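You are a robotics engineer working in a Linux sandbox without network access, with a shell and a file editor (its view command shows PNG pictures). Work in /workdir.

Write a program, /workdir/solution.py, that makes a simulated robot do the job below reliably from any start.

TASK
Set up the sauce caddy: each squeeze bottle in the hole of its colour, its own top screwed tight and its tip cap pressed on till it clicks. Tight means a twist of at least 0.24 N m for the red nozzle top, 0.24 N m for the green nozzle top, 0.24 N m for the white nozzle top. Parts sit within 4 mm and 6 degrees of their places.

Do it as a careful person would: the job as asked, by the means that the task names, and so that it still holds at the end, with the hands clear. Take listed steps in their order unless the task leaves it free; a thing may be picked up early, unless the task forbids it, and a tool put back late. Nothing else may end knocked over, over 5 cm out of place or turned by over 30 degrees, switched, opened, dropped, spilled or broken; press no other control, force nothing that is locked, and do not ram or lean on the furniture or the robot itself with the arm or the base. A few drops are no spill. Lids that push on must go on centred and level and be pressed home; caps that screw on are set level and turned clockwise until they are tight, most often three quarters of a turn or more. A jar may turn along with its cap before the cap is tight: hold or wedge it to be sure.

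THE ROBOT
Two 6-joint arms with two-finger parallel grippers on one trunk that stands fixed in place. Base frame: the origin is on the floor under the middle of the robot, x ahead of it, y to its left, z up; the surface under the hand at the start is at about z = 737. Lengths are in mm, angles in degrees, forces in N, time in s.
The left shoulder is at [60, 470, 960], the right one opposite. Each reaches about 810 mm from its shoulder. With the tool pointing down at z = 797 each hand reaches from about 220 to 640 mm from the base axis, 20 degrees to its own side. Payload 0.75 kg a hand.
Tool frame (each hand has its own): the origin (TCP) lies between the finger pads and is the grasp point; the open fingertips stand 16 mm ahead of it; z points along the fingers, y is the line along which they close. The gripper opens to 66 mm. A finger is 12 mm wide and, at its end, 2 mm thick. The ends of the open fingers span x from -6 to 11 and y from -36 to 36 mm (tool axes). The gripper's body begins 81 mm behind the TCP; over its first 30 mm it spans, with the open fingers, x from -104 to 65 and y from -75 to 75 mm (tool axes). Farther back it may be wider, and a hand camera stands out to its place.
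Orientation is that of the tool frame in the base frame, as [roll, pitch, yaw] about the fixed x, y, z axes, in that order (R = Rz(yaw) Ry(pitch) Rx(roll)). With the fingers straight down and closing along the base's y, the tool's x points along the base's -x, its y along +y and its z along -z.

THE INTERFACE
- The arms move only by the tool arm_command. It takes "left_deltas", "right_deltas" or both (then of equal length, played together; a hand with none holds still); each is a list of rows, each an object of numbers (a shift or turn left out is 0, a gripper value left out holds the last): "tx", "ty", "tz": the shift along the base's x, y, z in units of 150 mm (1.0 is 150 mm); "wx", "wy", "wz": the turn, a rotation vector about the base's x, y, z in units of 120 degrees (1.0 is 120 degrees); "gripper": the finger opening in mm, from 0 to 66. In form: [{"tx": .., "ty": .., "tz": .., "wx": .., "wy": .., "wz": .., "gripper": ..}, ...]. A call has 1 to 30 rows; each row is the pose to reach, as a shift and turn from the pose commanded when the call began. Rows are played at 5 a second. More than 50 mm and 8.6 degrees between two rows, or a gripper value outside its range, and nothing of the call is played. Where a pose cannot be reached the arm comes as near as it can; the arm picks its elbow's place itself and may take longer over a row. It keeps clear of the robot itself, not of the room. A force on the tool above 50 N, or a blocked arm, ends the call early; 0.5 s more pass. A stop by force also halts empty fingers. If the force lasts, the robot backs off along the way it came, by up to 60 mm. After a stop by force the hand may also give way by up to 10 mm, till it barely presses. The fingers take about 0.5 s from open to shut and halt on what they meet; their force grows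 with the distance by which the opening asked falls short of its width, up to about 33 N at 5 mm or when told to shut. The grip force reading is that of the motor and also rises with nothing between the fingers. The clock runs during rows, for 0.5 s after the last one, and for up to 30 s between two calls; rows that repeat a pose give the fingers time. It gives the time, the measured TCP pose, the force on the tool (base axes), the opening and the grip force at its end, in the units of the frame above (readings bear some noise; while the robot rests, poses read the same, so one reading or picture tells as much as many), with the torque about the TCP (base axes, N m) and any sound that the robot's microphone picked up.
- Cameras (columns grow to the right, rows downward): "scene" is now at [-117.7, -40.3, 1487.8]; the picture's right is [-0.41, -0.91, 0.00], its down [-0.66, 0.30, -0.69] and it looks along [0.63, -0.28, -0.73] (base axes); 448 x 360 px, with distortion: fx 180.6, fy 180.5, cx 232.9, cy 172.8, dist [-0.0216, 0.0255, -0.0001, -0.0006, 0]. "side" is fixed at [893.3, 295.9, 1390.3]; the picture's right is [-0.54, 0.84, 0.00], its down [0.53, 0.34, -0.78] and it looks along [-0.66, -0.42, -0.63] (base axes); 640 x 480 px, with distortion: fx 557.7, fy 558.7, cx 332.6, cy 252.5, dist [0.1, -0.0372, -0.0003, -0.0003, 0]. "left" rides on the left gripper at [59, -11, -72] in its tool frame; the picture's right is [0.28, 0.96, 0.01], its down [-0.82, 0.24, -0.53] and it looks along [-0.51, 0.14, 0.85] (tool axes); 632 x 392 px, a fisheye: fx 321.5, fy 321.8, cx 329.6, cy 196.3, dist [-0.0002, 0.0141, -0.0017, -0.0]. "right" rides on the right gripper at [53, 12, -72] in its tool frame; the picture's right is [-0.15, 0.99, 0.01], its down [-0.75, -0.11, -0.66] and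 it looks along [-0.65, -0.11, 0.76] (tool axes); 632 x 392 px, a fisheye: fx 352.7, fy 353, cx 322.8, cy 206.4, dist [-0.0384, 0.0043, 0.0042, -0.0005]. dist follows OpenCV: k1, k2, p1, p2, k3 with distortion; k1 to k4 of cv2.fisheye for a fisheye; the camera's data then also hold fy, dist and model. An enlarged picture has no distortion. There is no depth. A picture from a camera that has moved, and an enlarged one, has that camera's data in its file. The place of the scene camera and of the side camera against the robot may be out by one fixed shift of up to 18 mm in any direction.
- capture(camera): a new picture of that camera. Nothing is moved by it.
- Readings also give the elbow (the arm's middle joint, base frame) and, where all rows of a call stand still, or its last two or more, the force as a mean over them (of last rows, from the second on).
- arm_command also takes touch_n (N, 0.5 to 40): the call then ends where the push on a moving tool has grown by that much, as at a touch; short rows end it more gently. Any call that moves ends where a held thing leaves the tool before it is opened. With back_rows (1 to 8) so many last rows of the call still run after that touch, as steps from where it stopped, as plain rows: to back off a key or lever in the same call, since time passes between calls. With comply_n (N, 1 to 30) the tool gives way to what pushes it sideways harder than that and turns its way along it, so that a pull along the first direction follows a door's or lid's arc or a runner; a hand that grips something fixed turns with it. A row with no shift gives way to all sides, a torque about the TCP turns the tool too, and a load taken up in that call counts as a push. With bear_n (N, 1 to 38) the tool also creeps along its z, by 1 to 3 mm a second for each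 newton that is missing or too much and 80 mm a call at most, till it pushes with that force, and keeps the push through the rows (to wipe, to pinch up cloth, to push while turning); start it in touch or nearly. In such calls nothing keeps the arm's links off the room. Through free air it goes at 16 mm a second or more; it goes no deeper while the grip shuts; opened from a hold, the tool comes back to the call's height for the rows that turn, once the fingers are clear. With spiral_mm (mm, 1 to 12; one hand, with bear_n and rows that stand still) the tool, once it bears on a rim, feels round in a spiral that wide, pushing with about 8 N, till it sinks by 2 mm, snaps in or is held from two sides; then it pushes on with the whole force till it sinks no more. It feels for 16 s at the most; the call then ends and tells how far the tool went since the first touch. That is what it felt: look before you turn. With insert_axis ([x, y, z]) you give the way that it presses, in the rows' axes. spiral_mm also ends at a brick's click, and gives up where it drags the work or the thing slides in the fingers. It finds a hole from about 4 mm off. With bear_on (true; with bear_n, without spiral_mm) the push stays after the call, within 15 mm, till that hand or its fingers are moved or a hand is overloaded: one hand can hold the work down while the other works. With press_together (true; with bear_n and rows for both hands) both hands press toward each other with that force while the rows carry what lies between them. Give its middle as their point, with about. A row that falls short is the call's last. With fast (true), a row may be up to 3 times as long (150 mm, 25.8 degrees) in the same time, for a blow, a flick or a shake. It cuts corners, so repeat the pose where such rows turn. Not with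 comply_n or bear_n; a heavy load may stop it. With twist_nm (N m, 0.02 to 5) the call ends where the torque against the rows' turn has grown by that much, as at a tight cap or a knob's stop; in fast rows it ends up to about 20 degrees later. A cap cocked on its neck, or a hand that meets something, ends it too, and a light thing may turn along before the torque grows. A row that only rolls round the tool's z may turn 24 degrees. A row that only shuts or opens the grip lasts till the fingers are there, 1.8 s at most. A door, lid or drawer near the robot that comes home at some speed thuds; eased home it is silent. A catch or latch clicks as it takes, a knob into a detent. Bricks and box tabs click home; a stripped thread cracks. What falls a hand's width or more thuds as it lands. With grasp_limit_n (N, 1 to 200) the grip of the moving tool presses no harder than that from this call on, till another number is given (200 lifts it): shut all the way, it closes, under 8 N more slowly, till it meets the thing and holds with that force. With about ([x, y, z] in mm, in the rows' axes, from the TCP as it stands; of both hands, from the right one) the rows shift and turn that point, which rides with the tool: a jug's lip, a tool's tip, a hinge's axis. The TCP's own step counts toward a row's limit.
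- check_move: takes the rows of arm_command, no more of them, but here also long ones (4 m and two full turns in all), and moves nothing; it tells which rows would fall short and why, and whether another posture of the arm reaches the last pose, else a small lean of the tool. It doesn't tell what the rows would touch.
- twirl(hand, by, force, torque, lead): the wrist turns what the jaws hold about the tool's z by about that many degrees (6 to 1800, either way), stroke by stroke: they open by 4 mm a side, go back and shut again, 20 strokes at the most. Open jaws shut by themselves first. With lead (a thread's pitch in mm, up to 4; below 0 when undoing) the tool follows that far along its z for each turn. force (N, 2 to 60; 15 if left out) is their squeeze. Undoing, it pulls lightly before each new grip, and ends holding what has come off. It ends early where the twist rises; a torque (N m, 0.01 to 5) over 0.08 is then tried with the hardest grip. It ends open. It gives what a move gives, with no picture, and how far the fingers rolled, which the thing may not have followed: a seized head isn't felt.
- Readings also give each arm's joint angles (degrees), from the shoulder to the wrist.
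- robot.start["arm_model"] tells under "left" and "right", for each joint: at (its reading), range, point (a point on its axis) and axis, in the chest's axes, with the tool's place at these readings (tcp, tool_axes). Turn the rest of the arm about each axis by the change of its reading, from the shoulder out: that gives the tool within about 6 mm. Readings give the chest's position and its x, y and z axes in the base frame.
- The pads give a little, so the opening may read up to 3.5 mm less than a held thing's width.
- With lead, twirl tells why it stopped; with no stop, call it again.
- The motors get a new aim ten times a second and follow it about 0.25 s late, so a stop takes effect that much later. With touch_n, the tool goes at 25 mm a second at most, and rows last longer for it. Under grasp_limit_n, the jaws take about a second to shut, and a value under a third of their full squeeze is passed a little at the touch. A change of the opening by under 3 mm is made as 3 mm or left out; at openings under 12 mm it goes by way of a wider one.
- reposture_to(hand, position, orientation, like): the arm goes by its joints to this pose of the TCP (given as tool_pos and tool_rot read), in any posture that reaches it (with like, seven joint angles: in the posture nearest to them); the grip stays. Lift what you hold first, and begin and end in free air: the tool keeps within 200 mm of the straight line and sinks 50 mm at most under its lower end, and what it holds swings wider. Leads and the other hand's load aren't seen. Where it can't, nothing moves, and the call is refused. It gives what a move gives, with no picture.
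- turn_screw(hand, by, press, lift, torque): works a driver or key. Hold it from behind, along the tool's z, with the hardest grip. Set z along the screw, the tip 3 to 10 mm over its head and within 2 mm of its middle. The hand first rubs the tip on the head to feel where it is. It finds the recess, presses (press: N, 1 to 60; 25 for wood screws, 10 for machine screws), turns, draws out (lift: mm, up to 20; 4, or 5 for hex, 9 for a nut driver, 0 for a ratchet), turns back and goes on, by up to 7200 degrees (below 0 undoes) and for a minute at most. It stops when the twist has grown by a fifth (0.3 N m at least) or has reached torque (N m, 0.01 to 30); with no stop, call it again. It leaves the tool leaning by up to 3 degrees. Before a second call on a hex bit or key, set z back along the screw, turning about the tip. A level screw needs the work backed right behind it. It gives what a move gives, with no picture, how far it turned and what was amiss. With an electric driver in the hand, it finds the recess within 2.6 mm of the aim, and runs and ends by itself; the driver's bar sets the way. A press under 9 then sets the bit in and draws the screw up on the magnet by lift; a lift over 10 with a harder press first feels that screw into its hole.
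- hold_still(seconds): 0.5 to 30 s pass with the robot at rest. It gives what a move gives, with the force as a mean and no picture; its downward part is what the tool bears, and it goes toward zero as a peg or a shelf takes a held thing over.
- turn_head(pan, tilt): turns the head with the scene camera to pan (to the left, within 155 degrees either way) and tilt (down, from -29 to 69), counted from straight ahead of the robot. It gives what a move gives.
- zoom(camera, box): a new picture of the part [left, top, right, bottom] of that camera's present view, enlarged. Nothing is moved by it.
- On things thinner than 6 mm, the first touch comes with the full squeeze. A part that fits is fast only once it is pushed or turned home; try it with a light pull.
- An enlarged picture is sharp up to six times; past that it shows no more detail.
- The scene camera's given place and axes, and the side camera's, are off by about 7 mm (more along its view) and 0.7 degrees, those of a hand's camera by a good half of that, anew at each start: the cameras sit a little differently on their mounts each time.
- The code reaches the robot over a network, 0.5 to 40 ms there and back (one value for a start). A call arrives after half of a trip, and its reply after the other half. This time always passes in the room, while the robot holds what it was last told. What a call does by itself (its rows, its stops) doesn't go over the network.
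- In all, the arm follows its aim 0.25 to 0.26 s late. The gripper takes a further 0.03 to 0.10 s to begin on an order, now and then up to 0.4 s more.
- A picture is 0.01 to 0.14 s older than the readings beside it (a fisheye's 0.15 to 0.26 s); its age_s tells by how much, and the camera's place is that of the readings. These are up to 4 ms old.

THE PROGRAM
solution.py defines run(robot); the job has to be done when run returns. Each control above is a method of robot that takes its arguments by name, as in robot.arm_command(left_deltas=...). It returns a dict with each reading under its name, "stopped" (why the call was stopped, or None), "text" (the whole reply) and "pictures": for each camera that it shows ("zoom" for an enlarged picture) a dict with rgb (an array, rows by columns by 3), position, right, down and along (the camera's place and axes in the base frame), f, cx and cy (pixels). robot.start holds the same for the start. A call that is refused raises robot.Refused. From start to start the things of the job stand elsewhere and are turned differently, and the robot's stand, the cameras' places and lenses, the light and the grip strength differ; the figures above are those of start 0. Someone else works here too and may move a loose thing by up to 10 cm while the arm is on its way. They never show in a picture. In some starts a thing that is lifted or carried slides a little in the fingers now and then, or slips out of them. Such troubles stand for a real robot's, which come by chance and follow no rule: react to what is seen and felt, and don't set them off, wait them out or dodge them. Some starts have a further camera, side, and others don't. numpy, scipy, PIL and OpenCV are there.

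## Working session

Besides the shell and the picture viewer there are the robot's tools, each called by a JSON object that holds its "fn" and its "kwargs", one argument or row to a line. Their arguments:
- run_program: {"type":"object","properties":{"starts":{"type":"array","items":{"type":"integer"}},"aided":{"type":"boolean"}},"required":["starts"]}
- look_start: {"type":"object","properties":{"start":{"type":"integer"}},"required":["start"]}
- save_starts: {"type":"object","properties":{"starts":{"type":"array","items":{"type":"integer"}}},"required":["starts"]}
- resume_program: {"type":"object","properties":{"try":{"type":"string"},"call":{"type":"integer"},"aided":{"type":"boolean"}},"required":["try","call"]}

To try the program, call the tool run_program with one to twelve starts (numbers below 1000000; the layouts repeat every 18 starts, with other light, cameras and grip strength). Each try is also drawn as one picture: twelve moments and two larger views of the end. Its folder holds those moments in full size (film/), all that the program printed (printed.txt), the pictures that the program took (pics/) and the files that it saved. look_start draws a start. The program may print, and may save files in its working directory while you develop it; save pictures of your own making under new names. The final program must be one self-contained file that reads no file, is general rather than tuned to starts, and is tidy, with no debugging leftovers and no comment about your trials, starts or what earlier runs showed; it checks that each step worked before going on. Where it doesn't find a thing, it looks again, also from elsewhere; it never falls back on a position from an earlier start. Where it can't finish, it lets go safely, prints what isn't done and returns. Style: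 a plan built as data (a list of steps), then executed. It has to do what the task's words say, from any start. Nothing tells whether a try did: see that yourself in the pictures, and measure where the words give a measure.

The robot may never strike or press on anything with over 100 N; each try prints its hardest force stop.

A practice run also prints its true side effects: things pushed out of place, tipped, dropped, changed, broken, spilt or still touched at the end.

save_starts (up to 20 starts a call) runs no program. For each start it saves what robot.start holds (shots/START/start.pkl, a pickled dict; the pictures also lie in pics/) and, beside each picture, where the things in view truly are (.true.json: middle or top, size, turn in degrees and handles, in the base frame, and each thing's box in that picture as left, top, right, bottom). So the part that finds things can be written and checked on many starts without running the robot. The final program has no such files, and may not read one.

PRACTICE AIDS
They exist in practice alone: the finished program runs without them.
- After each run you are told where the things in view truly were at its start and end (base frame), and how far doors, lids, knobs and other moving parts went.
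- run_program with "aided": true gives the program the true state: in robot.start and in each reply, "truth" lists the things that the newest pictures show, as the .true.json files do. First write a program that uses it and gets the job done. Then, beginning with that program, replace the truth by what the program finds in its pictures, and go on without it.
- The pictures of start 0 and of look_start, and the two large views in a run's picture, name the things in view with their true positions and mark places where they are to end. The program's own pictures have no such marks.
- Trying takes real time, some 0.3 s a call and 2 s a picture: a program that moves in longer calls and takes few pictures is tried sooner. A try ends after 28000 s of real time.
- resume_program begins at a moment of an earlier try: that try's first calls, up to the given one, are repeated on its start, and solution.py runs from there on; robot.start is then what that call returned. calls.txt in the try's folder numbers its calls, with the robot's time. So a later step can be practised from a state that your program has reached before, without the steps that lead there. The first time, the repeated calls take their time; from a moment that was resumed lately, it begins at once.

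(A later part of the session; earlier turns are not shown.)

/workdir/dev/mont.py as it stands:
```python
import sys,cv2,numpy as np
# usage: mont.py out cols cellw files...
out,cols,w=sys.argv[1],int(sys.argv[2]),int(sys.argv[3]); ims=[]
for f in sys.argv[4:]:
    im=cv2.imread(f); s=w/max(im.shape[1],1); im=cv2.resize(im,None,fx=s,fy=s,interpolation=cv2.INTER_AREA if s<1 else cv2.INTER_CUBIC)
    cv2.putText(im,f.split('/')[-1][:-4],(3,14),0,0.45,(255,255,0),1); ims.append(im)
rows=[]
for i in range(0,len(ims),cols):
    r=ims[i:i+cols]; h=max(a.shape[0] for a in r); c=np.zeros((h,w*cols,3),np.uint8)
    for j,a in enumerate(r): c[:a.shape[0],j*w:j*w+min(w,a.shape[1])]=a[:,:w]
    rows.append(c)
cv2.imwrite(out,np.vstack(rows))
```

View /workdir/dev/m.png

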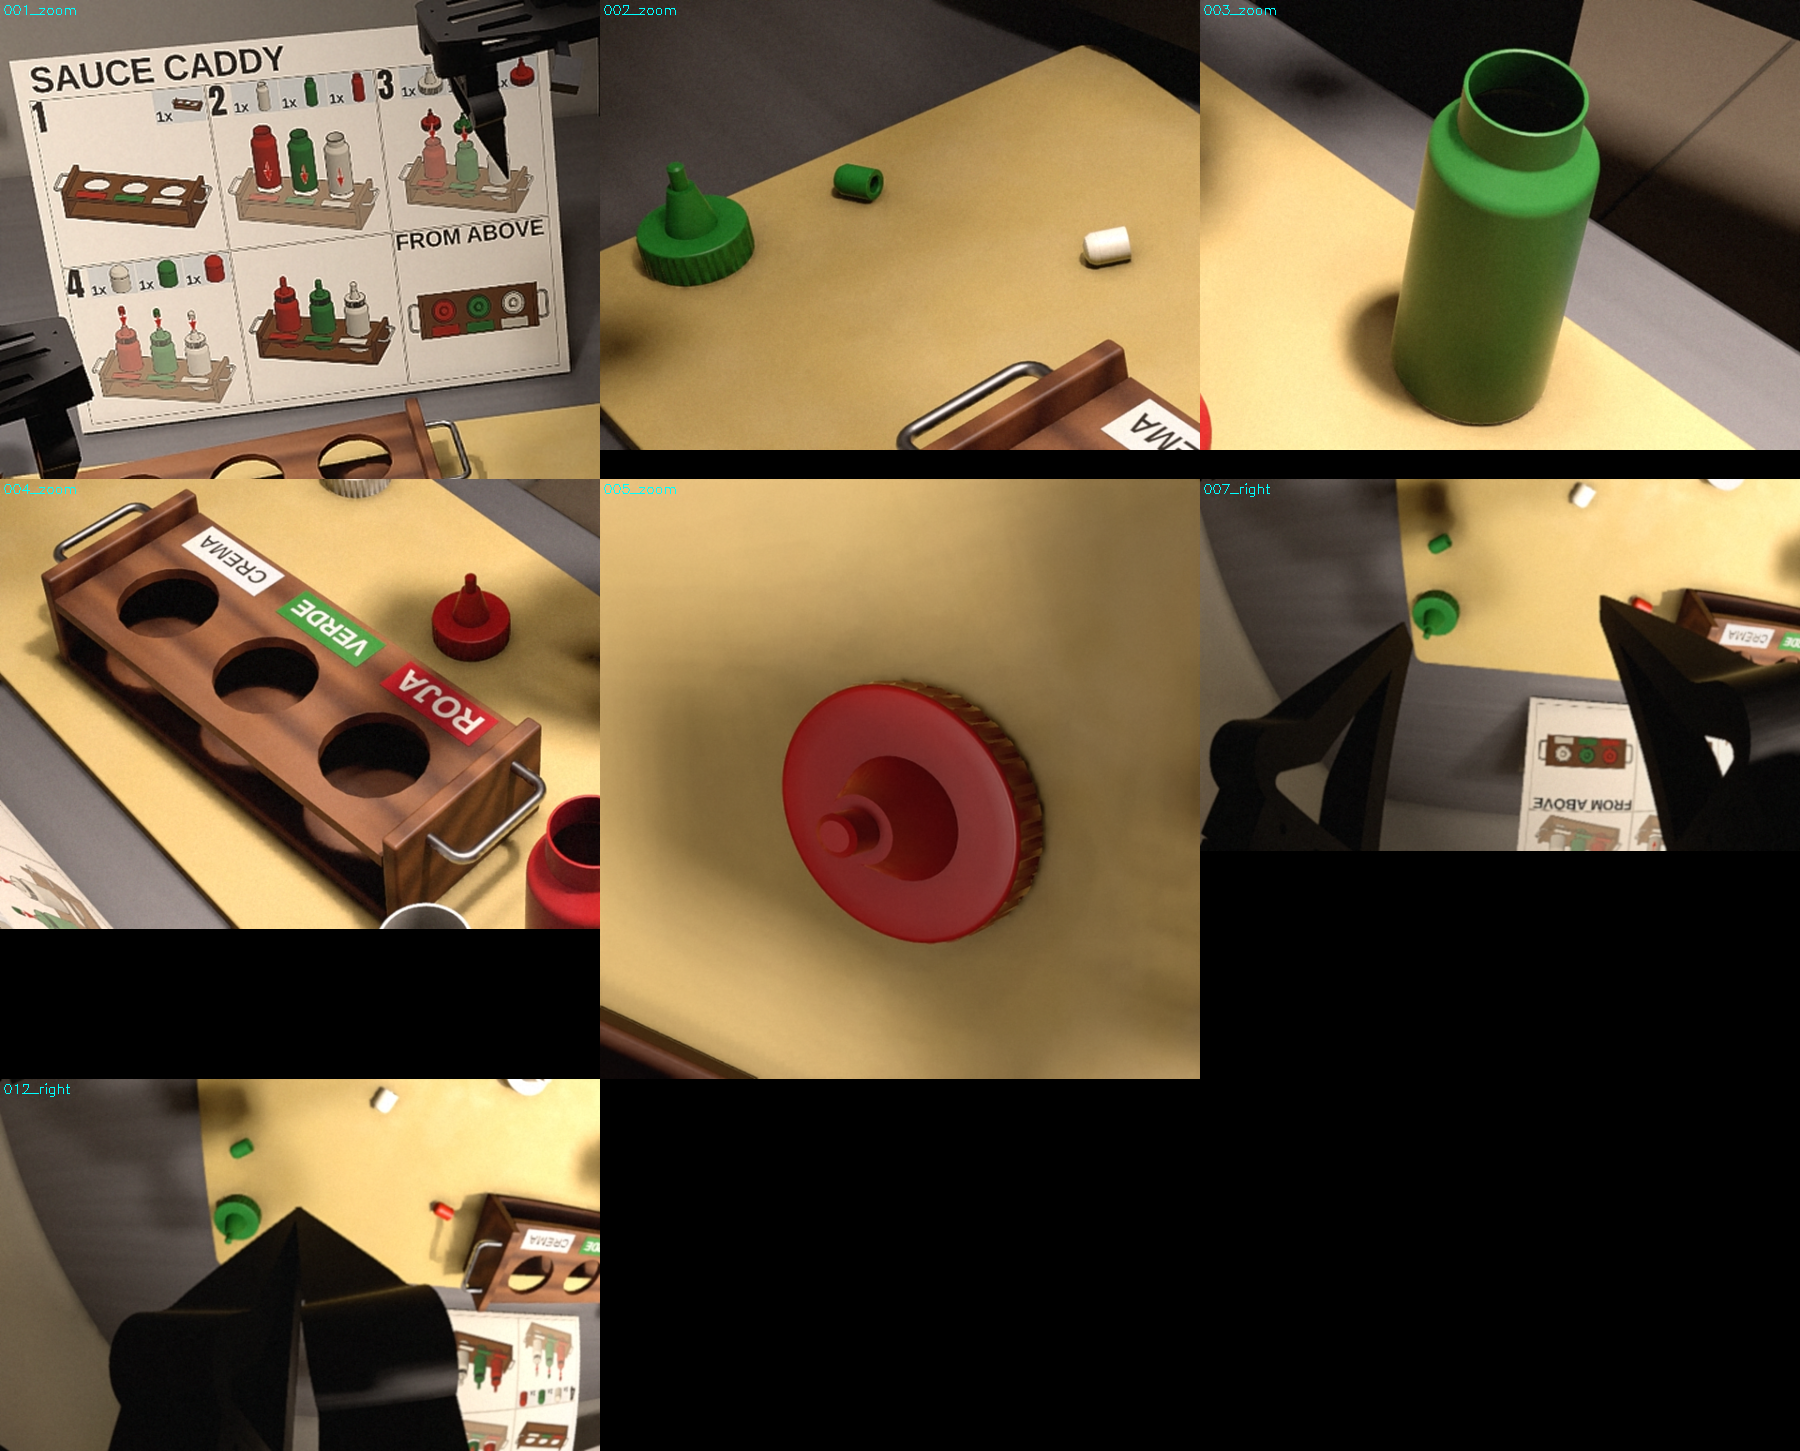

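```bash
cd /workdir; mkdir -p dev/src
cat > dev/mounts.py <<'E'
import pickle,numpy as np
from scipy.spatial.transform import Rotation as Ro
np.set_printoptions(precision=2,suppress=True,linewidth=200)
for s in range(18):
    st=pickle.load(open(f'shots/{s}/start.pkl','rb')); o=f'{s:2d} '
    for h in ('left','right'):
        R=Ro.from_euler('xyz',st[h+'_tool_rot'],degrees=True).as_matrix(); p=np.array(st[h+'_tool_pos']); c=st['pictures'][h]
        o+=f"{(R.T@(c['position']-p)).round(0)} al{R.T@c['along']} r{R.T@c['right']} f{c['f']:.0f} {c['rgb'].shape[:2]} | "
    print(o, st['pictures']['scene']['f'], st['pictures']['scene']['rgb'].shape[:2], st['chest position'])
E
python3 dev/mounts.py; python3 dev/mont.py dev/m.png 4 474 shots/{1,2,3,4,5,6,7,8}/pics/000_left.png shots/{1,2,3,4,5,6,7,8}/pics/000_right.png
```

```text
 0 [ 60. -11. -72.] al[-0.51  0.13  0.85] r[0.28 0.96 0.01] f322 (392, 632) | [ 52.  12. -71.] al[-0.65 -0.11  0.75] r[-0.15  0.99  0.01] f353 (392, 632) |  180.6 (360, 448) [-0.1, -0.3, 960.0]
 1 [ 46. -18. -69.] al[-0.53  0.12  0.84] r[0.33 0.94 0.07] f340 (392, 632) | [ 50.  12. -71.] al[-0.54 -0.12  0.83] r[-0.27  0.96 -0.04] f355 (392, 632) |  214.7 (360, 448) [0.1, -0.1, 960.1]
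 2 [ 54.  -9. -70.] al[-0.6   0.17  0.78] r[ 0.25  0.97 -0.01] f320 (392, 632) | [ 49.  17. -66.] al[-0.61 -0.23  0.76] r[-0.32  0.95  0.03] f332 (392, 632) |  232.3 (360, 448) [-0.0, 0.1, 959.9]
 3 [ 56. -19. -71.] al[-0.61  0.1   0.79] r[0.25 0.96 0.07] f350 (392, 632) | [ 55.  13. -71.] al[-0.54 -0.12  0.84] r[-0.26  0.97 -0.03] f341 (392, 632) |  196.4 (360, 448) [0.0, -0.0, 960.0]
 4 [ 50. -18. -66.] al[-0.6   0.1   0.79] r[0.18 0.98 0.01] f342 (392, 632) | [ 53.  11. -70.] al[-0.62 -0.22  0.75] r[-0.22  0.97  0.09] f330 (392, 632) |  221.0 (360, 448) [0.1, 0.0, 960.1]
 5 [ 55. -20. -69.] al[-0.6   0.11  0.79] r[0.2  0.98 0.02] f318 (392, 632) | [ 55.  15. -70.] al[-0.62 -0.11  0.78] r[-0.23  0.97 -0.05] f341 (392, 632) |  262.3 (360, 448) [0.1, 0.0, 960.1]
 6 [ 51. -20. -72.] al[-0.54  0.13  0.83] r[0.28 0.96 0.03] f318 (392, 632) | [ 46.   9. -67.] al[-0.64 -0.17  0.75] r[-0.31  0.95 -0.05] f354 (392, 632) |  214.2 (360, 448) [0.1, -0.0, 959.9]
 7 [ 46. -11. -67.] al[-0.59  0.16  0.79] r[ 0.26  0.97 -0.  ] f343 (392, 632) | [ 55.  11. -68.] al[-0.63 -0.16  0.76] r[-0.27  0.96 -0.02] f330 (392, 632) |  247.0 (360, 448) [-0.0, 0.1, 960.2]
 8 [ 50. -12. -68.] al[-0.64  0.16  0.75] r[0.29 0.96 0.04] f344 (392, 632) | [ 50.   6. -67.] al[-0.5  -0.2   0.84] r[-0.36  0.93  0.01] f354 (392, 632) |  210.7 (360, 448) [0.0, -0.1, 960.0]
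 9 [ 49. -12. -69.] al[-0.59  0.2   0.78] r[ 0.2   0.98 -0.09] f341 (392, 632) | [ 47.  17. -68.] al[-0.52 -0.21  0.83] r[-0.32  0.95  0.03] f339 (392, 632) |  209.1 (360, 448) [-0.0, 0.1, 959.9]
10 [ 48. -15. -70.] al[-0.54  0.21  0.82] r[ 0.21  0.97 -0.1 ] f330 (392, 632) | [ 56.   9. -70.] al[-0.52 -0.19  0.84] r[-0.28  0.96  0.05] f337 (392, 632) |  261.6 (360, 448) [-0.2, -0.1, 959.9]
11 [ 51. -15. -68.] al[-0.62  0.16  0.77] r[ 0.22  0.97 -0.02] f319 (392, 632) | [ 51.  18. -69.] al[-0.65 -0.11  0.75] r[-0.16  0.99 -0.  ] f331 (392, 632) |  197.8 (360, 448) [-0.2, 0.2, 960.3]
12 [ 52. -16. -67.] al[-0.56  0.07  0.83] r[0.24 0.97 0.07] f343 (392, 632) | [ 55.  15. -71.] al[-0.59 -0.14  0.79] r[-0.2   0.98  0.02] f323 (392, 632) |  227.8 (360, 448) [0.1, 0.1, 960.0]
13 [ 55.  -8. -67.] al[-0.57  0.13  0.81] r[0.23 0.97 0.01] f346 (392, 632) | [ 50.  14. -66.] al[-0.62 -0.2   0.76] r[-0.32  0.95 -0.01] f328 (392, 632) |  229.1 (360, 448) [0.1, 0.1, 959.9]
14 [ 54.  -9. -71.] al[-0.63  0.22  0.75] r[ 0.27  0.96 -0.05] f323 (392, 632) | [ 47.  15. -67.] al[-0.54 -0.19  0.82] r[-0.26  0.96  0.06] f335 (392, 632) |  213.4 (360, 448) [0.0, 0.1, 959.8]
15 [ 49.  -7. -68.] al[-0.55  0.15  0.82] r[0.33 0.94 0.06] f342 (392, 632) | [ 50.   8. -66.] al[-0.53 -0.19  0.83] r[-0.35  0.94 -0.  ] f346 (392, 632) |  225.2 (360, 448) [-0.0, -0.0, 960.0]
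16 [ 50. -13. -69.] al[-0.59  0.11  0.8 ] r[0.29 0.96 0.08] f332 (392, 632) | [ 49.   9. -67.] al[-0.53 -0.11  0.84] r[-0.16  0.99  0.03] f327 (392, 632) |  223.1 (360, 448) [-0.2, -0.0, 960.2]
17 [ 51. -20. -66.] al[-0.64  0.16  0.75] r[ 0.2   0.98 -0.04] f342 (392, 632) | [ 52.   9. -66.] al[-0.62 -0.17  0.77] r[-0.24  0.97  0.02] f360 (392, 632) |  244.4 (360, 448) [0.1, 0.1, 960.1]
```

View /workdir/dev/m.png

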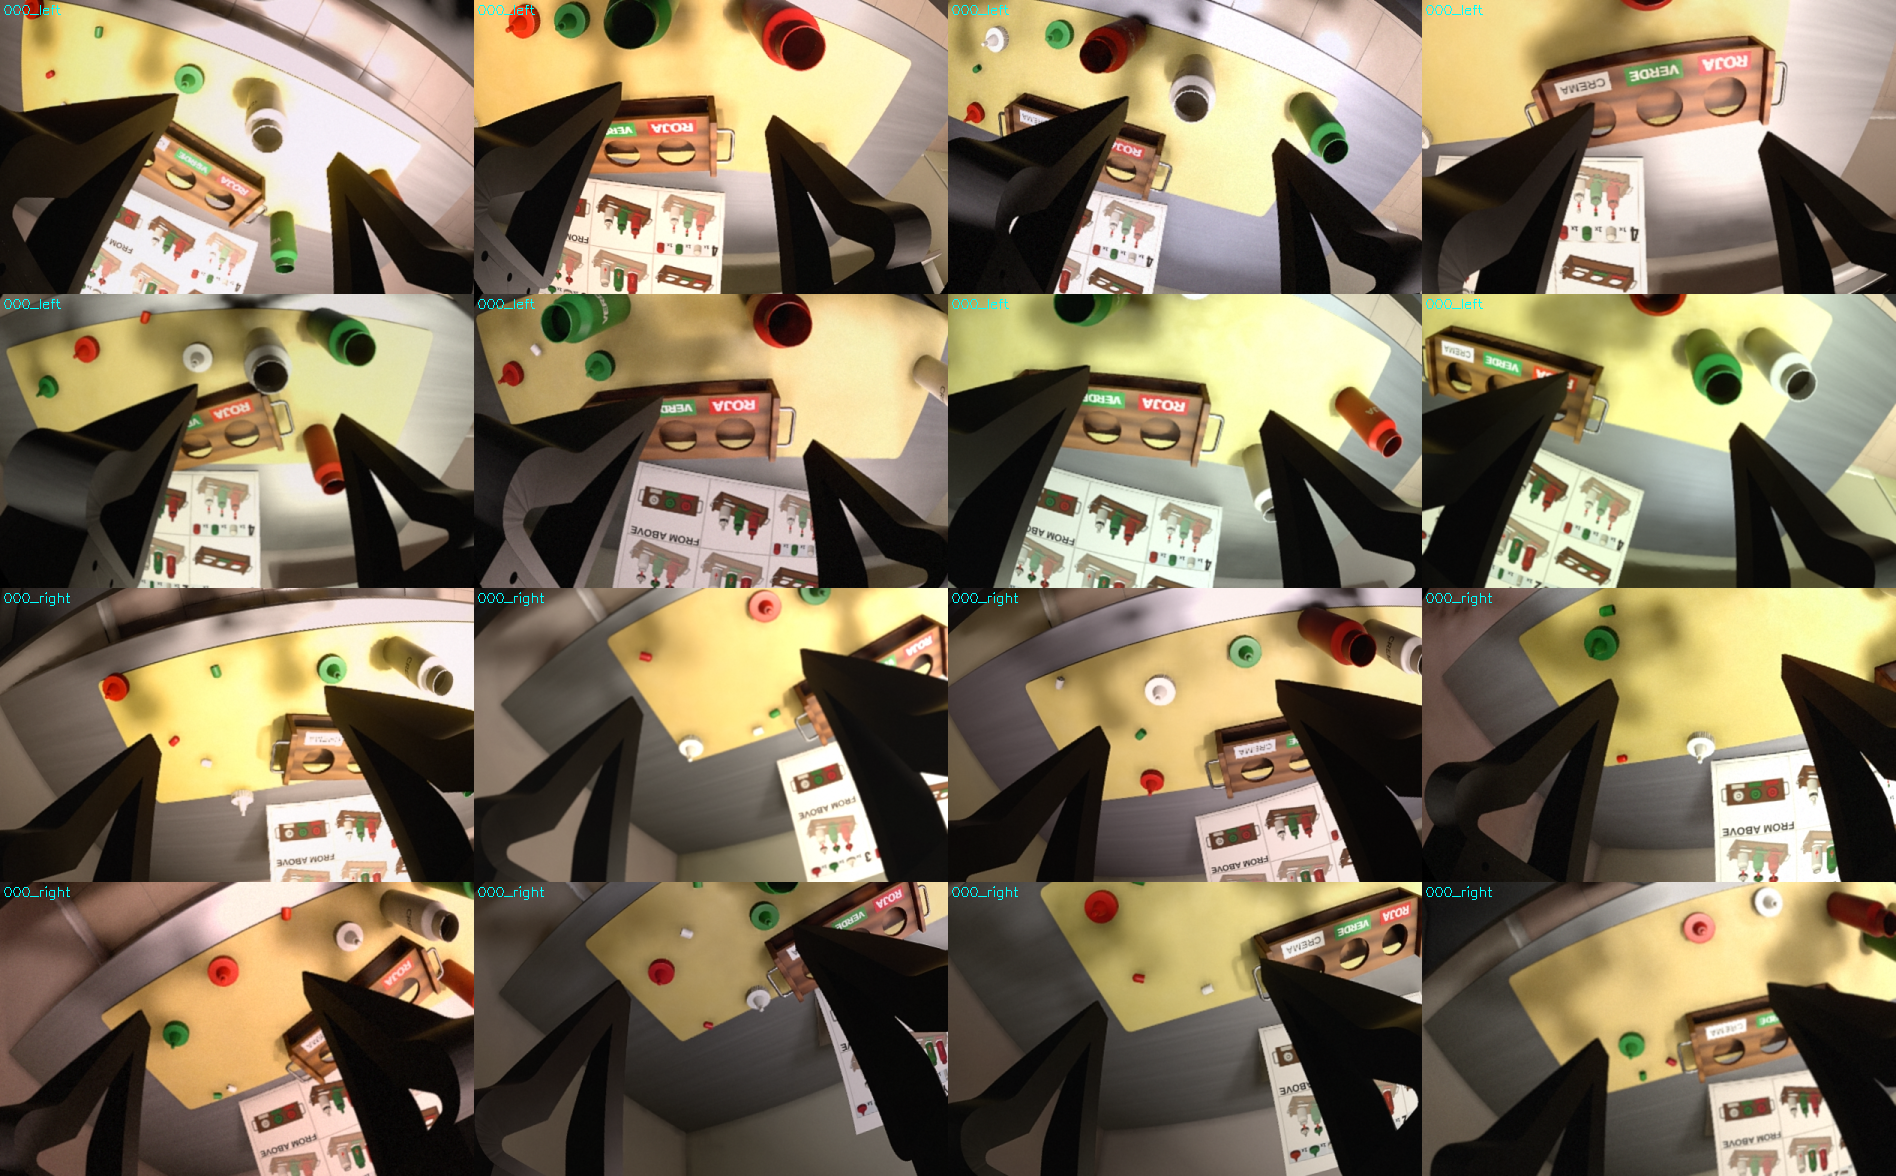

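```bash
cd /workdir; cat > dev/src/base0.py <<'E'
import math, pickle, time
import numpy as np, cv2
from scipy.spatial.transform import Rotation
np.set_printoptions(precision=2,suppress=True,linewidth=200)
X,Y,Z=np.eye(3)
def unit(v):
    v=np.asarray(v,float); return v/(np.linalg.norm(v)+1e-12)
def rot(axis,deg): return Rotation.from_rotvec(unit(axis)*math.radians(deg)).as_matrix()
def rotvec(R): return np.degrees(Rotation.from_matrix(R).as_rotvec())
def from_rotvec(w): return Rotation.from_rotvec(np.radians(w)).as_matrix()
def ry(d):
    c,s=math.cos(math.radians(d)),math.sin(math.radians(d)); return np.array([[c,0,s],[0,1,0],[-s,0,c]])
def rz(d):
    c,s=math.cos(math.radians(d)),math.sin(math.radians(d)); return np.array([[c,-s,0],[s,c,0],[0,0,1]])
def wrap(a): return (a+180.)%360.-180.
SH={'left':np.array([60.,470,960]),'right':np.array([60.,-470,960])}
SG={'left':np.array([-1,1,1,-1,1,-1.]),'right':np.ones(6)}
LO=np.array([-175,-104,2,-175,-105,-175.]); HI=np.array([175,70,178,175,126,175.])
def fk(h,q,full=False):
    R1=rz(q[0]); e=SH[h]+R1@ry(q[1])@[60,0,300.]; Rf=R1@ry(q[1]+q[2]); w=e+300*Rf[:,2]
    R=Rf@rz(q[3])@ry(q[4])@rz(q[5]); p=w+199.7*R[:,2]
    return (p,R,e,w) if full else (p,R)
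def ik(h,p,R,margin=2):
    w=p-199.7*R[:,2]-SH[h]; d=np.linalg.norm(w); L=math.hypot(60,300); off=math.degrees(math.atan2(60,300))
    if d>L+300-3 or d<100: return []
    bend=math.degrees(math.acos((d*d-L*L-9e4)/(600*L))); a=math.degrees(math.acos((d*d+L*L-9e4)/(2*d*L)))
    q0=math.degrees(math.atan2(w[1],w[0])); q1=math.degrees(math.atan2(math.hypot(w[0],w[1]),w[2]))-a-off; q2=bend+off
    M=(rz(q0)@ry(q1+q2)).T@R; q4=math.degrees(math.acos(np.clip(M[2,2],-1,1)))
    q3=math.degrees(math.atan2(M[1,2],M[0,2])); q5=math.degrees(math.atan2(M[2,1],-M[2,0]))
    out=[np.array([q0,q1,q2,q3,q4,q5]),np.array([q0,q1,q2,wrap(q3+180),-q4,wrap(q5+180)])]
    return [q for q in out if (q>LO+margin).all() and (q<HI-margin).all()]
def tool(az,tilt,roll=0):
    """tool leaning `tilt` from straight down toward azimuth az"""
    return rz(az)@ry(180-tilt)@rz(roll)
class Bot:
    def __init__(s,robot):
        s.robot=robot; s.r=dict(robot.start); s.log=[]; s.rec('start',{},robot.start)
    def rec(s,name,kw,r):
        d={k:v for k,v in r.items() if k not in('pictures',)}
        d['pictures']={c:{k:(cv2.imencode('.png',v[...,::-1])[1] if k=='rgb' else v) for k,v in p.items()} for c,p in r.get('pictures',{}).items()}
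        d['state']={k:v for k,v in s.r.items() if k.startswith(('left','right')) and k not in('pictures',)}
        with open('log.pkl','ab') as f: pickle.dump((name,kw,d),f)
    def call(s,name,**kw):
        r=getattr(s.robot,name)(**kw)
        s.r.update({k:v for k,v in r.items() if k!='pictures'}); s.rec(name,kw,r)
        if r.get('stopped'): print('STOPPED',name,r['stopped'])
        return r
    def pose(s,h): return np.array(s.r[h+'_tool_pos']),Rotation.from_euler('xyz',s.r[h+'_tool_rot'],degrees=True).as_matrix()
    def q(s,h): return np.delete(np.array(s.r[h+'_joint angles']),2)*SG[h]
    def true(s,name):
        return next(t for t in s.r['truth'] if t['name']==name)
    def rows(s,h,rows,**kw): return s.call('arm_command',**{h+'_deltas':rows},**kw)
    def play(s,h,poses,p0,R0,grip=None,**kw):
        for i in range(0,len(poses),30):
            rows=[]
            for p,R in poses[i:i+30]:
                d=(p-p0)/150; w=rotvec(R@R0.T)/120
                rows.append(dict(zip(('tx','ty','tz','wx','wy','wz'),map(float,[*d,*w]))))
                if grip is not None: rows[-1]['gripper']=float(grip)
            r=s.rows(h,rows,**kw); p0,R0=p,R
            if r.get('stopped'): break
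        return r
    def line(s,h,p,R=None,step=30,turn=6,grip=None,hold=1,**kw):
        p0,R0=s.pose(h); R=R0 if R is None else R; w=rotvec(R@R0.T); p=np.asarray(p,float)
        n=max(1,math.ceil(max(np.linalg.norm(p-p0)/step,np.linalg.norm(w)/turn)))
        ts=list(np.arange(1,n+1)/n)+[1]*hold
        return s.play(h,[(p0+t*(p-p0),from_rotvec(t*w)@R0) for t in ts],p0,R0,grip,**kw)
    def joints(s,h,q1,grip=None):
        q0=s.q(h); n=2
        while True:
            ts=np.arange(n+1)/n; ts=0.5*ts+0.5*(1-np.cos(np.pi*ts))/2
            P=[fk(h,q0+t*(q1-q0)) for t in ts]
            if all(np.linalg.norm(a[0]-b[0])<45 and np.linalg.norm(rotvec(a[1]@b[1].T))<8 for a,b in zip(P,P[1:])): break
            n+=1
        return s.play(h,P[1:]+P[-1:],*P[0],grip)
    def go(s,h,p,R,grip=None):
        q0=s.q(h); qs=ik(h,np.asarray(p,float),R); q=min(qs,key=lambda q:np.abs(q-q0).sum()); return s.joints(h,q,grip)
    def show(s,h,tag=''):
        print(tag,'t',s.r['time_s'],s.r[h+'_tool_pos'],s.r[h+'_tool_rot'],'F',s.r[h+'_force'],'T',s.r[h+'_torque'],'g',s.r[h+'_grip_width'],s.r[h+'_grip_force'],'q',s.q(h))
    def grip(s,h,w,n=2,**kw): return s.rows(h,[dict(gripper=float(w))]*n,**kw)
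    def cap(s,c): return s.call('capture',camera=c)['pictures'][c]
    def zoom(s,c,box): return s.call('zoom',camera=c,box=[int(round(v)) for v in box])['pictures']['zoom']
    def extra(s,r):
        return [l for l in r['text'].split('\n') if not l.startswith(('left_','right_','chest','head','time_s','left joints','right joints'))]
def project(c,P):
    P=np.atleast_2d(P)-c['position']; x,y,z=P@c['right'],P@c['down'],P@c['along']; k=c.get('dist')
    if c.get('model')=='fisheye':
        r=np.hypot(x,y)+1e-9; t=np.arctan2(r,z); s=t*(1+k[0]*t**2+k[1]*t**4+k[2]*t**6+k[3]*t**8)/r; u,v=x*s,y*s
    else:
        u,v=x/z,y/z
        if k is not None:
            r2=u*u+v*v; s=1+k[0]*r2+k[1]*r2*r2; u,v=u*s,v*s
    return np.stack([c['cx']+c['f']*u,c['cy']+c.get('fy',c['f'])*v],1)
E
cat > dev/e1.py <<'E'
def run(robot):
    b=Bot(robot); h='right'
    b.go('left',[330,330,1080],tool(-20,0)); b.show('left')
    tgt=np.array([330,-60,900.]); R=tool(50,0)
    b.go(h,tgt+[0,0,100],R); b.show(h); b.line(h,tgt,R); b.show(h,'arrive')
    for i in range(3): b.line(h,tgt,R,hold=0); b.show(h,'fix')
    for ax in 'xyz':
        for d in [1]*5+[-1]*8+[1]*3:
            b.rows(h,[{'t'+ax:d/150}]); print(ax,d,b.r['right_tool_pos'],b.r['right_tool_rot'],b.r['right_force'])
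    for ax in 'xz':
        for d in [.5]*4+[-.5]*6+[.5]*2:
            b.rows(h,[{'w'+ax:d/120}]); print('w'+ax,d,b.r['right_tool_pos'],b.r['right_tool_rot'],b.r['right_torque'])
    b.call('hold_still',seconds=3); b.show(h,'still')
    for p,R in [([330,-300,1000],tool(0,0)),([330,-300,1000],tool(60,0)),([330,-300,1000],tool(120,0)),([330,-300,1000],tool(-60,0)),([330,-300,1000],tool(-120,0)),
                ([300,-200,950],tool(0,0)),([450,-250,950],tool(120,0)),([450,-400,950],tool(100,0)),([330,-60,950],tool(50,0)),([330,-60,950],tool(-30,0)),([400,-200,950],tool(50,30)),([400,-200,950],tool(50,-20))]:
        b.go(h,p,R); b.show(h,str(p)); b.cap(h)
E
cat dev/src/base0.py dev/e1.py > solution.py; python3 - <<'E'
exec(open('/workdir/dev/src/base0.py').read())
for s in range(3):
    st=pickle.load(open(f'/workdir/shots/{s}/start.pkl','rb'))
    for h in SH:
        q=np.array(st['arm_model'][h]['at']); q=np.delete(q,2)*SG[h]; p,R=fk(h,q)
        print(p,st[h+'_tool_pos'],Rotation.from_matrix(R).as_euler('xyz',degrees=True),st[h+'_tool_rot'],ik(h,p,R)[0]-q)
E
```

```text
[351.74  43.46 974.85] [351.6, 43.6, 975.0] [179.17  -0.54 179.91] [179.2, -0.5, 179.9] [ 0. -0.  0.  0.  0. -0.]
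[ 437.63 -342.69 1060.6 ] [437.2, -343.1, 1060.6] [-179.86   -0.66 -179.88] [-179.9, -0.6, -179.9] [ 0.  0. -0.  0.  0.  0.]
[ 280.76   73.85 1056.68] [280.8, 74.3, 1056.8] [179.3   -0.47 179.92] [179.3, -0.4, 180.0] [ 0. -0.  0. -0.  0.  0.]
[ 266.06 -115.04 1065.27] [266.0, -115.5, 1065.4] [-179.44   -0.41 -179.94] [-179.4, -0.4, 180.0] [-0. -0.  0. -0.  0.  0.]
[325.36 139.87 989.02] [325.0, 140.2, 989.1] [179.41  -0.55 179.94] [179.4, -0.5, 180.0] [-0. -0.  0.  0. -0. -0.]
[ 315.67 -160.89 1052.45] [315.4, -161.2, 1052.5] [-179.37   -0.57 -179.91] [-179.4, -0.5, 180.0] [ 0. -0. -0. -0.  0.  0.]
```

{"fn": "run_program", "kwargs": {
  "starts": [0],
  "aided": true
}}

```text
start 0: the program ran to its end; ended at 106 s after 103 calls; force stops 0; side effects: none; picture: runs/003_start0/film.png
truly, at the start (base frame, mm): wooden sauce caddy middle [468.0, -115.0, 780.0], turned -99.0 degrees; red squeeze bottle middle [530.0, 109.0, 813.0], turned -104.0 degrees; green squeeze bottle middle [370.0, 162.0, 813.0], turned -96.0 degrees; white squeeze bottle middle [612.0, 82.0, 813.0], turned 138.0 degrees; red nozzle top middle [350.0, -72.0, 770.0], turned -143.0 degrees; red tip cap middle [408.0, -294.0, 754.0], turned 54.0 degrees; green nozzle top middle [391.0, -493.0, 770.0], turned -129.0 degrees; green tip cap middle [321.0, -468.0, 754.0], turned 103.0 degrees; white nozzle top middle [266.0, -218.0, 770.0], turned 95.0 degrees; white tip cap middle [297.0, -342.0, 754.0], turned 141.0 degrees; yellow drying board middle [415.0, -99.0, 742.0], turned -104.0 degrees; sauce caddy leaflet middle [680.0, -240.0, 869.0], turned -104.0 degrees
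truly, at the end (base frame, mm): wooden sauce caddy middle [468.0, -115.0, 780.0], turned -99.0 degrees; red squeeze bottle middle [530.0, 109.0, 813.0], turned -104.0 degrees; green squeeze bottle middle [370.0, 162.0, 813.0], turned -96.0 degrees; white squeeze bottle middle [612.0, 82.0, 813.0], turned 138.0 degrees; red nozzle top middle [350.0, -72.0, 770.0], turned -143.0 degrees; red tip cap middle [408.0, -294.0, 754.0], turned 54.0 degrees; green nozzle top middle [391.0, -493.0, 770.0], turned -129.0 degrees; green tip cap middle [321.0, -468.0, 754.0], turned 103.0 degrees; white nozzle top middle [266.0, -218.0, 770.0], turned 95.0 degrees; white tip cap middle [297.0, -342.0, 754.0], turned 141.0 degrees; yellow drying board middle [415.0, -99.0, 742.0], turned -104.0 degrees; sauce caddy leaflet middle [680.0, -240.0, 869.0], turned -104.0 degrees
0.4, -60.9, 893.5] [-179.8, -1.1, -129.7] [-0.18, 0.22, 0.0]
wz -0.5 [330.1, -60.7, 893.4] [-179.9, -1.1, -129.9] [-0.11, 0.01, 0.03]
wz -0.5 [330.7, -61.0, 893.4] [-179.8, -1.1, -130.5] [-0.02, 0.13, -0.01]
wz -0.5 [330.3, -60.8, 893.4] [-179.9, -1.1, -130.8] [0.02, -0.07, 0.06]
wz 0.5 [330.7, -61.1, 893.4] [-179.7, -1.1, -130.7] [0.02, 0.07, 0.0]
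wz 0.5 [330.3, -60.8, 893.4] [-179.9, -1.1, -130.3] [0.02, -0.08, -0.05]
still t 65.0 [330.3, -60.8, 893.4] [-179.9, -1.1, -130.3] F [0.6, 0.9, -0.3] T [0.0, -0.07, -0.01] g 66.0 0.0 q [56.5 31.7 75.9  0.  73.5  6.8]
[330, -300, 1000] t 67.3 [332.7, -294.1, 1001.3] [-179.4, 0.1, -179.7] F [8.9, 6.5, 0.3] T [0.2, -0.27, 0.0] g 66.0 0.0 q [ 33.2  -5.2 107.4  -0.6  78.1  32.9]
[330, -300, 1000] t 70.0 [328.5, -303.0, 1000.8] [178.4, -0.2, -120.5] F [8.3, 4.5, 1.8] T [0.03, -0.02, -0.04] g 66.0 0.1 q [ 31.1  -6.2 108.6   1.3  78.7 -28.8]
[330, -300, 1000] t 72.8 [328.6, -302.2, 1001.0] [179.3, 1.5, -60.4] F [2.5, 0.0, -2.1] T [0.01, -0.01, -0.03] g 66.0 0.2 q [ 31.   -6.3 108.7   1.5  78.4 -88.9]
[330, -300, 1000] t 79.4 [328.2, -299.9, 1005.2] [-177.8, 0.2, 120.9] F [-6.1, -3.2, -3.1] T [0.06, -0.13, -0.01] g 66.0 0.0 q [ 32.5  -5.4 106.8  -0.1  80.7  91.6]
[330, -300, 1000] t 82.1 [331.1, -299.7, 998.9] [-179.8, 1.1, 60.0] F [4.5, 3.1, 2.6] T [-0.15, 0.1, 0.03] g 66.0 0.1 q [ 32.3  -5.4 108.   -0.3  78.4 152.4]
[300, -200, 950] t 86.9 [297.7, -205.0, 951.0] [-179.7, -1.8, 179.2] F [-6.3, -8.4, -0.5] T [-0.18, 0.24, -0.01] g 66.0 0.0 q [ 47.5   3.9 106.5   1.2  71.   47.9]
[450, -250, 950] t 91.6 [447.9, -246.2, 947.6] [178.4, 0.8, -59.7] F [-10.9, -5.4, -1.7] T [0.19, -0.27, -0.02] g 66.0 0.1 q [ 29.6  20.9  83.    0.8  77.8 -90.9]
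[450, -400, 950] t 93.4 [452.6, -398.9, 940.3] [178.4, 0.2, -79.6] F [12.0, 1.3, 0.3] T [0.0, 0.34, -0.02] g 66.0 0.0 q [ 10.2  12.3  97.3   0.2  72.  -90.3]
[330, -60, 950] t 96.3 [328.0, -64.2, 960.7] [-177.6, -1.0, -130.2] F [-7.5, -11.9, -2.9] T [0.16, -0.02, 0.04] g 66.0 0.1 q [57.5 27.9 69.2 -2.2 84.3  7.8]
[330, -60, 950] t 99.7 [330.8, -57.8, 951.0] [-179.2, 0.9, 150.2] F [-1.1, -0.1, 2.2] T [-0.33, 0.12, 0.03] g 66.0 0.0 q [57.1 29.3 68.7 -0.9 82.7 87. ]
[400, -200, 950] t 103.3 [400.3, -200.3, 938.8] [178.4, 27.8, -130.9] F [8.5, 6.8, -0.5] T [-0.18, 0.27, 0.09] g 66.0 0.1 q [ 34.6   3.8 114.   14.   36.4 -24.3]
[400, -200, 950] t 105.6 [399.7, -201.7, 960.4] [-179.9, -18.4, -129.8] F [-11.5, -9.0, -3.7] T [0.27, -0.22, 0.01] g 66.0 0.0 q [ 39.9  29.1  69.2  -3.4  99.8 -10.5]
```

```bash
cd /workdir; head -72 runs/003_start0/printed.txt | cut -c1-170
```

```text
 t 2.8 [334.0, 325.7, 1085.0] [-178.9, -0.4, 160.1] F [8.3, -5.2, 3.8] T [-0.09, -0.07, 0.05] g 66.0 0.0 q [-27.1  -9.1  95.5  -1.1  93.9  -7.2]
 t 5.5 [328.5, -64.8, 1001.8] [179.8, -0.6, -130.3] F [-8.4, -12.3, -3.5] T [-0.27, 0.11, 0.01] g 66.0 0.1 q [56.4 26.7 63.3  0.2 90.6  6.6]
arrive t 7.0 [329.9, -57.6, 904.6] [-180.0, 1.2, -129.7] F [0.8, 1.2, 4.0] T [-0.33, 0.13, 0.0] g 66.0 0.0 q [56.9 30.  76.7 -0.1 72.2  6.5]
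fix t 7.8 [329.4, -58.2, 898.8] [-179.9, 0.5, -129.9] F [-2.2, -3.2, 0.7] T [0.28, -0.14, 0.04] g 66.0 0.0 q [56.9 30.6 76.7 -0.1 72.3  6.8]
fix t 8.5 [329.1, -61.1, 897.3] [179.8, -0.4, -129.9] F [-6.6, -8.8, 0.5] T [0.21, -0.19, -0.01] g 66.0 0.0 q [56.6 30.8 76.7  0.2 73.   6.4]
fix t 9.2 [330.0, -61.6, 899.3] [-179.9, -0.6, -130.3] F [-7.1, -11.0, -1.0] T [0.32, -0.15, -0.01] g 66.0 0.0 q [56.6 30.9 76.2  0.  73.7  6.8]
x 1 [330.0, -61.6, 899.3] [-179.9, -0.6, -130.3] [-7.9, -11.1, -2.2]
x 1 [330.3, -61.1, 899.5] [-179.9, -0.6, -130.3] [-8.6, -11.4, -2.3]
x 1 [331.5, -60.4, 899.4] [-179.9, -0.6, -130.4] [-8.3, -11.8, -1.4]
x 1 [332.3, -60.8, 899.3] [-179.9, -0.6, -130.5] [-8.3, -9.9, -0.5]
x 1 [332.3, -60.8, 899.3] [-179.9, -0.6, -130.5] [-8.2, -10.8, -0.9]
x -1 [332.3, -60.8, 899.3] [-179.9, -0.6, -130.5] [-8.0, -10.9, -1.0]
x -1 [332.3, -60.8, 899.3] [-179.9, -0.6, -130.5] [-7.0, -9.9, 0.2]
x -1 [332.3, -60.8, 899.3] [-179.9, -0.6, -130.5] [-5.1, -8.3, -0.5]
x -1 [331.9, -60.6, 899.3] [-179.9, -0.6, -130.4] [0.2, -2.7, 2.0]
x -1 [331.6, -60.4, 899.3] [-179.9, -0.6, -130.4] [-0.5, -1.6, 1.7]
x -1 [330.0, -59.9, 898.9] [-179.8, -0.7, -130.4] [2.9, 4.3, 3.9]
x -1 [330.0, -59.9, 898.9] [-179.8, -0.7, -130.4] [3.6, 4.6, 2.4]
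x -1 [329.3, -60.6, 898.1] [-179.8, -0.9, -130.4] [4.1, 4.6, 4.0]
x 1 [329.3, -60.5, 898.1] [-179.8, -0.9, -130.4] [1.8, 3.0, 2.3]
x 1 [329.3, -60.5, 898.1] [-179.8, -0.9, -130.4] [0.4, 1.7, 2.1]
x 1 [329.3, -60.5, 898.1] [-179.8, -0.9, -130.4] [1.0, 1.4, 2.4]
y 1 [329.3, -60.5, 898.2] [-179.8, -0.8, -130.4] [-7.8, -11.0, -1.3]
y 1 [329.3, -60.5, 898.2] [-179.8, -0.8, -130.4] [-7.5, -11.3, -2.4]
y 1 [330.2, -58.9, 899.4] [-179.9, -0.6, -130.4] [-8.3, -12.1, -1.3]
y 1 [330.2, -58.8, 899.4] [-179.9, -0.6, -130.4] [-7.0, -11.8, -1.9]
y 1 [331.0, -57.6, 898.4] [-179.9, -0.6, -130.4] [-7.2, -11.8, -0.8]
y -1 [331.0, -57.5, 898.4] [-179.9, -0.6, -130.4] [-5.5, -9.8, -1.5]
y -1 [331.0, -57.6, 898.4] [-179.9, -0.6, -130.4] [-1.4, -2.1, 0.6]
y -1 [331.0, -57.6, 898.3] [-179.9, -0.6, -130.4] [2.2, 3.8, 2.8]
y -1 [330.4, -58.5, 897.0] [-179.8, -0.9, -130.4] [2.7, 5.0, 3.2]
y -1 [329.9, -60.2, 894.9] [-179.8, -1.1, -130.4] [3.4, 6.8, 2.8]
y -1 [329.8, -60.3, 894.8] [-179.8, -1.1, -130.4] [3.6, 6.5, 2.3]
y -1 [330.3, -61.4, 894.1] [-179.8, -1.3, -130.5] [3.9, 7.0, 1.8]
y -1 [330.5, -62.9, 892.9] [-179.8, -1.5, -130.5] [3.7, 7.8, 1.6]
y 1 [330.6, -63.3, 892.6] [-179.8, -1.5, -130.5] [2.3, 4.0, 0.6]
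y 1 [330.6, -63.3, 892.6] [-179.8, -1.5, -130.5] [0.6, -0.5, 0.3]
y 1 [330.6, -63.3, 892.6] [-179.8, -1.5, -130.5] [-4.0, -7.2, -2.5]
z 1 [329.8, -62.8, 892.5] [-179.8, -1.5, -130.4] [-4.5, -7.3, -2.1]
z 1 [329.9, -62.5, 893.0] [-179.8, -1.5, -130.4] [-4.3, -8.3, -4.4]
z 1 [329.7, -62.9, 893.0] [-179.7, -1.6, -130.4] [-4.1, -5.2, -2.9]
z 1 [329.9, -62.7, 893.9] [-179.7, -1.6, -130.4] [-4.5, -6.2, -3.3]
z 1 [330.1, -62.6, 895.1] [-179.7, -1.6, -130.4] [-2.6, -6.6, -3.2]
z -1 [330.1, -62.6, 895.1] [-179.7, -1.6, -130.4] [-0.5, -1.3, -1.6]
z -1 [330.1, -62.6, 895.1] [-179.7, -1.6, -130.4] [2.3, 1.3, 0.5]
z -1 [330.2, -62.4, 895.1] [-179.7, -1.6, -130.4] [2.1, 2.4, 1.3]
z -1 [330.2, -61.9, 895.0] [-179.8, -1.5, -130.4] [0.6, 1.2, 1.8]
z -1 [330.7, -61.3, 894.7] [-179.8, -1.3, -130.4] [3.7, 3.7, 2.0]
z -1 [330.8, -61.1, 894.7] [-179.8, -1.2, -130.4] [1.5, 2.0, 2.8]
z -1 [331.2, -60.5, 894.8] [-179.8, -1.0, -130.4] [3.0, 4.8, 3.4]
z -1 [331.2, -60.7, 894.1] [-179.8, -1.0, -130.4] [3.4, 5.0, 2.4]
z 1 [331.2, -60.7, 894.1] [-179.8, -1.0, -130.4] [3.4, 5.0, 1.8]
z 1 [331.2, -60.7, 894.1] [-179.8, -1.0, -130.4] [1.4, 3.4, 1.2]
z 1 [331.2, -60.8, 894.1] [-179.8, -1.0, -130.4] [0.5, 0.2, -1.1]
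wx 0.5 [330.3, -60.9, 893.7] [-179.9, -1.1, -130.4] [-0.27, 0.12, 0.02]
wx 0.5 [329.9, -60.7, 891.3] [179.8, -1.0, -130.4] [-0.3, 0.11, 0.02]
wx 0.5 [329.4, -61.3, 887.8] [179.4, -0.9, -130.4] [-0.3, 0.13, 0.01]
wx 0.5 [329.3, -61.0, 886.4] [179.1, -0.8, -130.5] [-0.25, 0.15, -0.03]
wx -0.5 [328.9, -61.6, 885.3] [179.1, -0.9, -130.5] [0.28, -0.12, -0.02]
wx -0.5 [329.6, -62.6, 885.4] [179.6, -0.9, -130.5] [0.3, -0.13, 0.0]
wx -0.5 [329.2, -63.7, 887.3] [179.9, -1.4, -130.5] [0.3, -0.12, -0.04]
wx -0.5 [329.7, -64.0, 889.9] [180.0, -1.6, -130.4] [0.27, -0.14, 0.0]
wx -0.5 [329.8, -63.9, 891.7] [-179.8, -1.7, -130.4] [0.28, -0.11, 0.02]
wx -0.5 [330.4, -62.8, 895.9] [-179.5, -1.7, -130.4] [0.29, -0.12, 0.01]
wx 0.5 [330.3, -62.7, 896.0] [-179.4, -1.7, -130.3] [-0.19, 0.19, 0.01]
wx 0.5 [330.9, -60.4, 896.1] [-179.7, -1.1, -130.4] [-0.31, 0.13, -0.02]
wz 0.5 [330.3, -60.1, 894.6] [-179.8, -1.0, -130.0] [-0.29, 0.16, 0.0]
wz 0.5 [329.9, -60.2, 894.1] [-180.0, -1.0, -129.4] [-0.29, 0.16, 0.0]
wz 0.5 [330.4, -60.9, 893.5] [-179.8, -1.1, -129.2] [-0.27, 0.24, -0.06]
wz 0.5 [330.0, -60.6, 893.4] [-180.0, -1.1, -128.2] [-0.17, 0.02, 0.02]
wz -0.5 [330.4, -60.9, 893.5] [-179.8, -1.1, -128.5] [-0.17, 0.21, -0.06]
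wz -0.5 [330.0, -60.6, 893.4] [-180.0, -1.1, -128.8] [-0.14, 0.04, 0.04]
```

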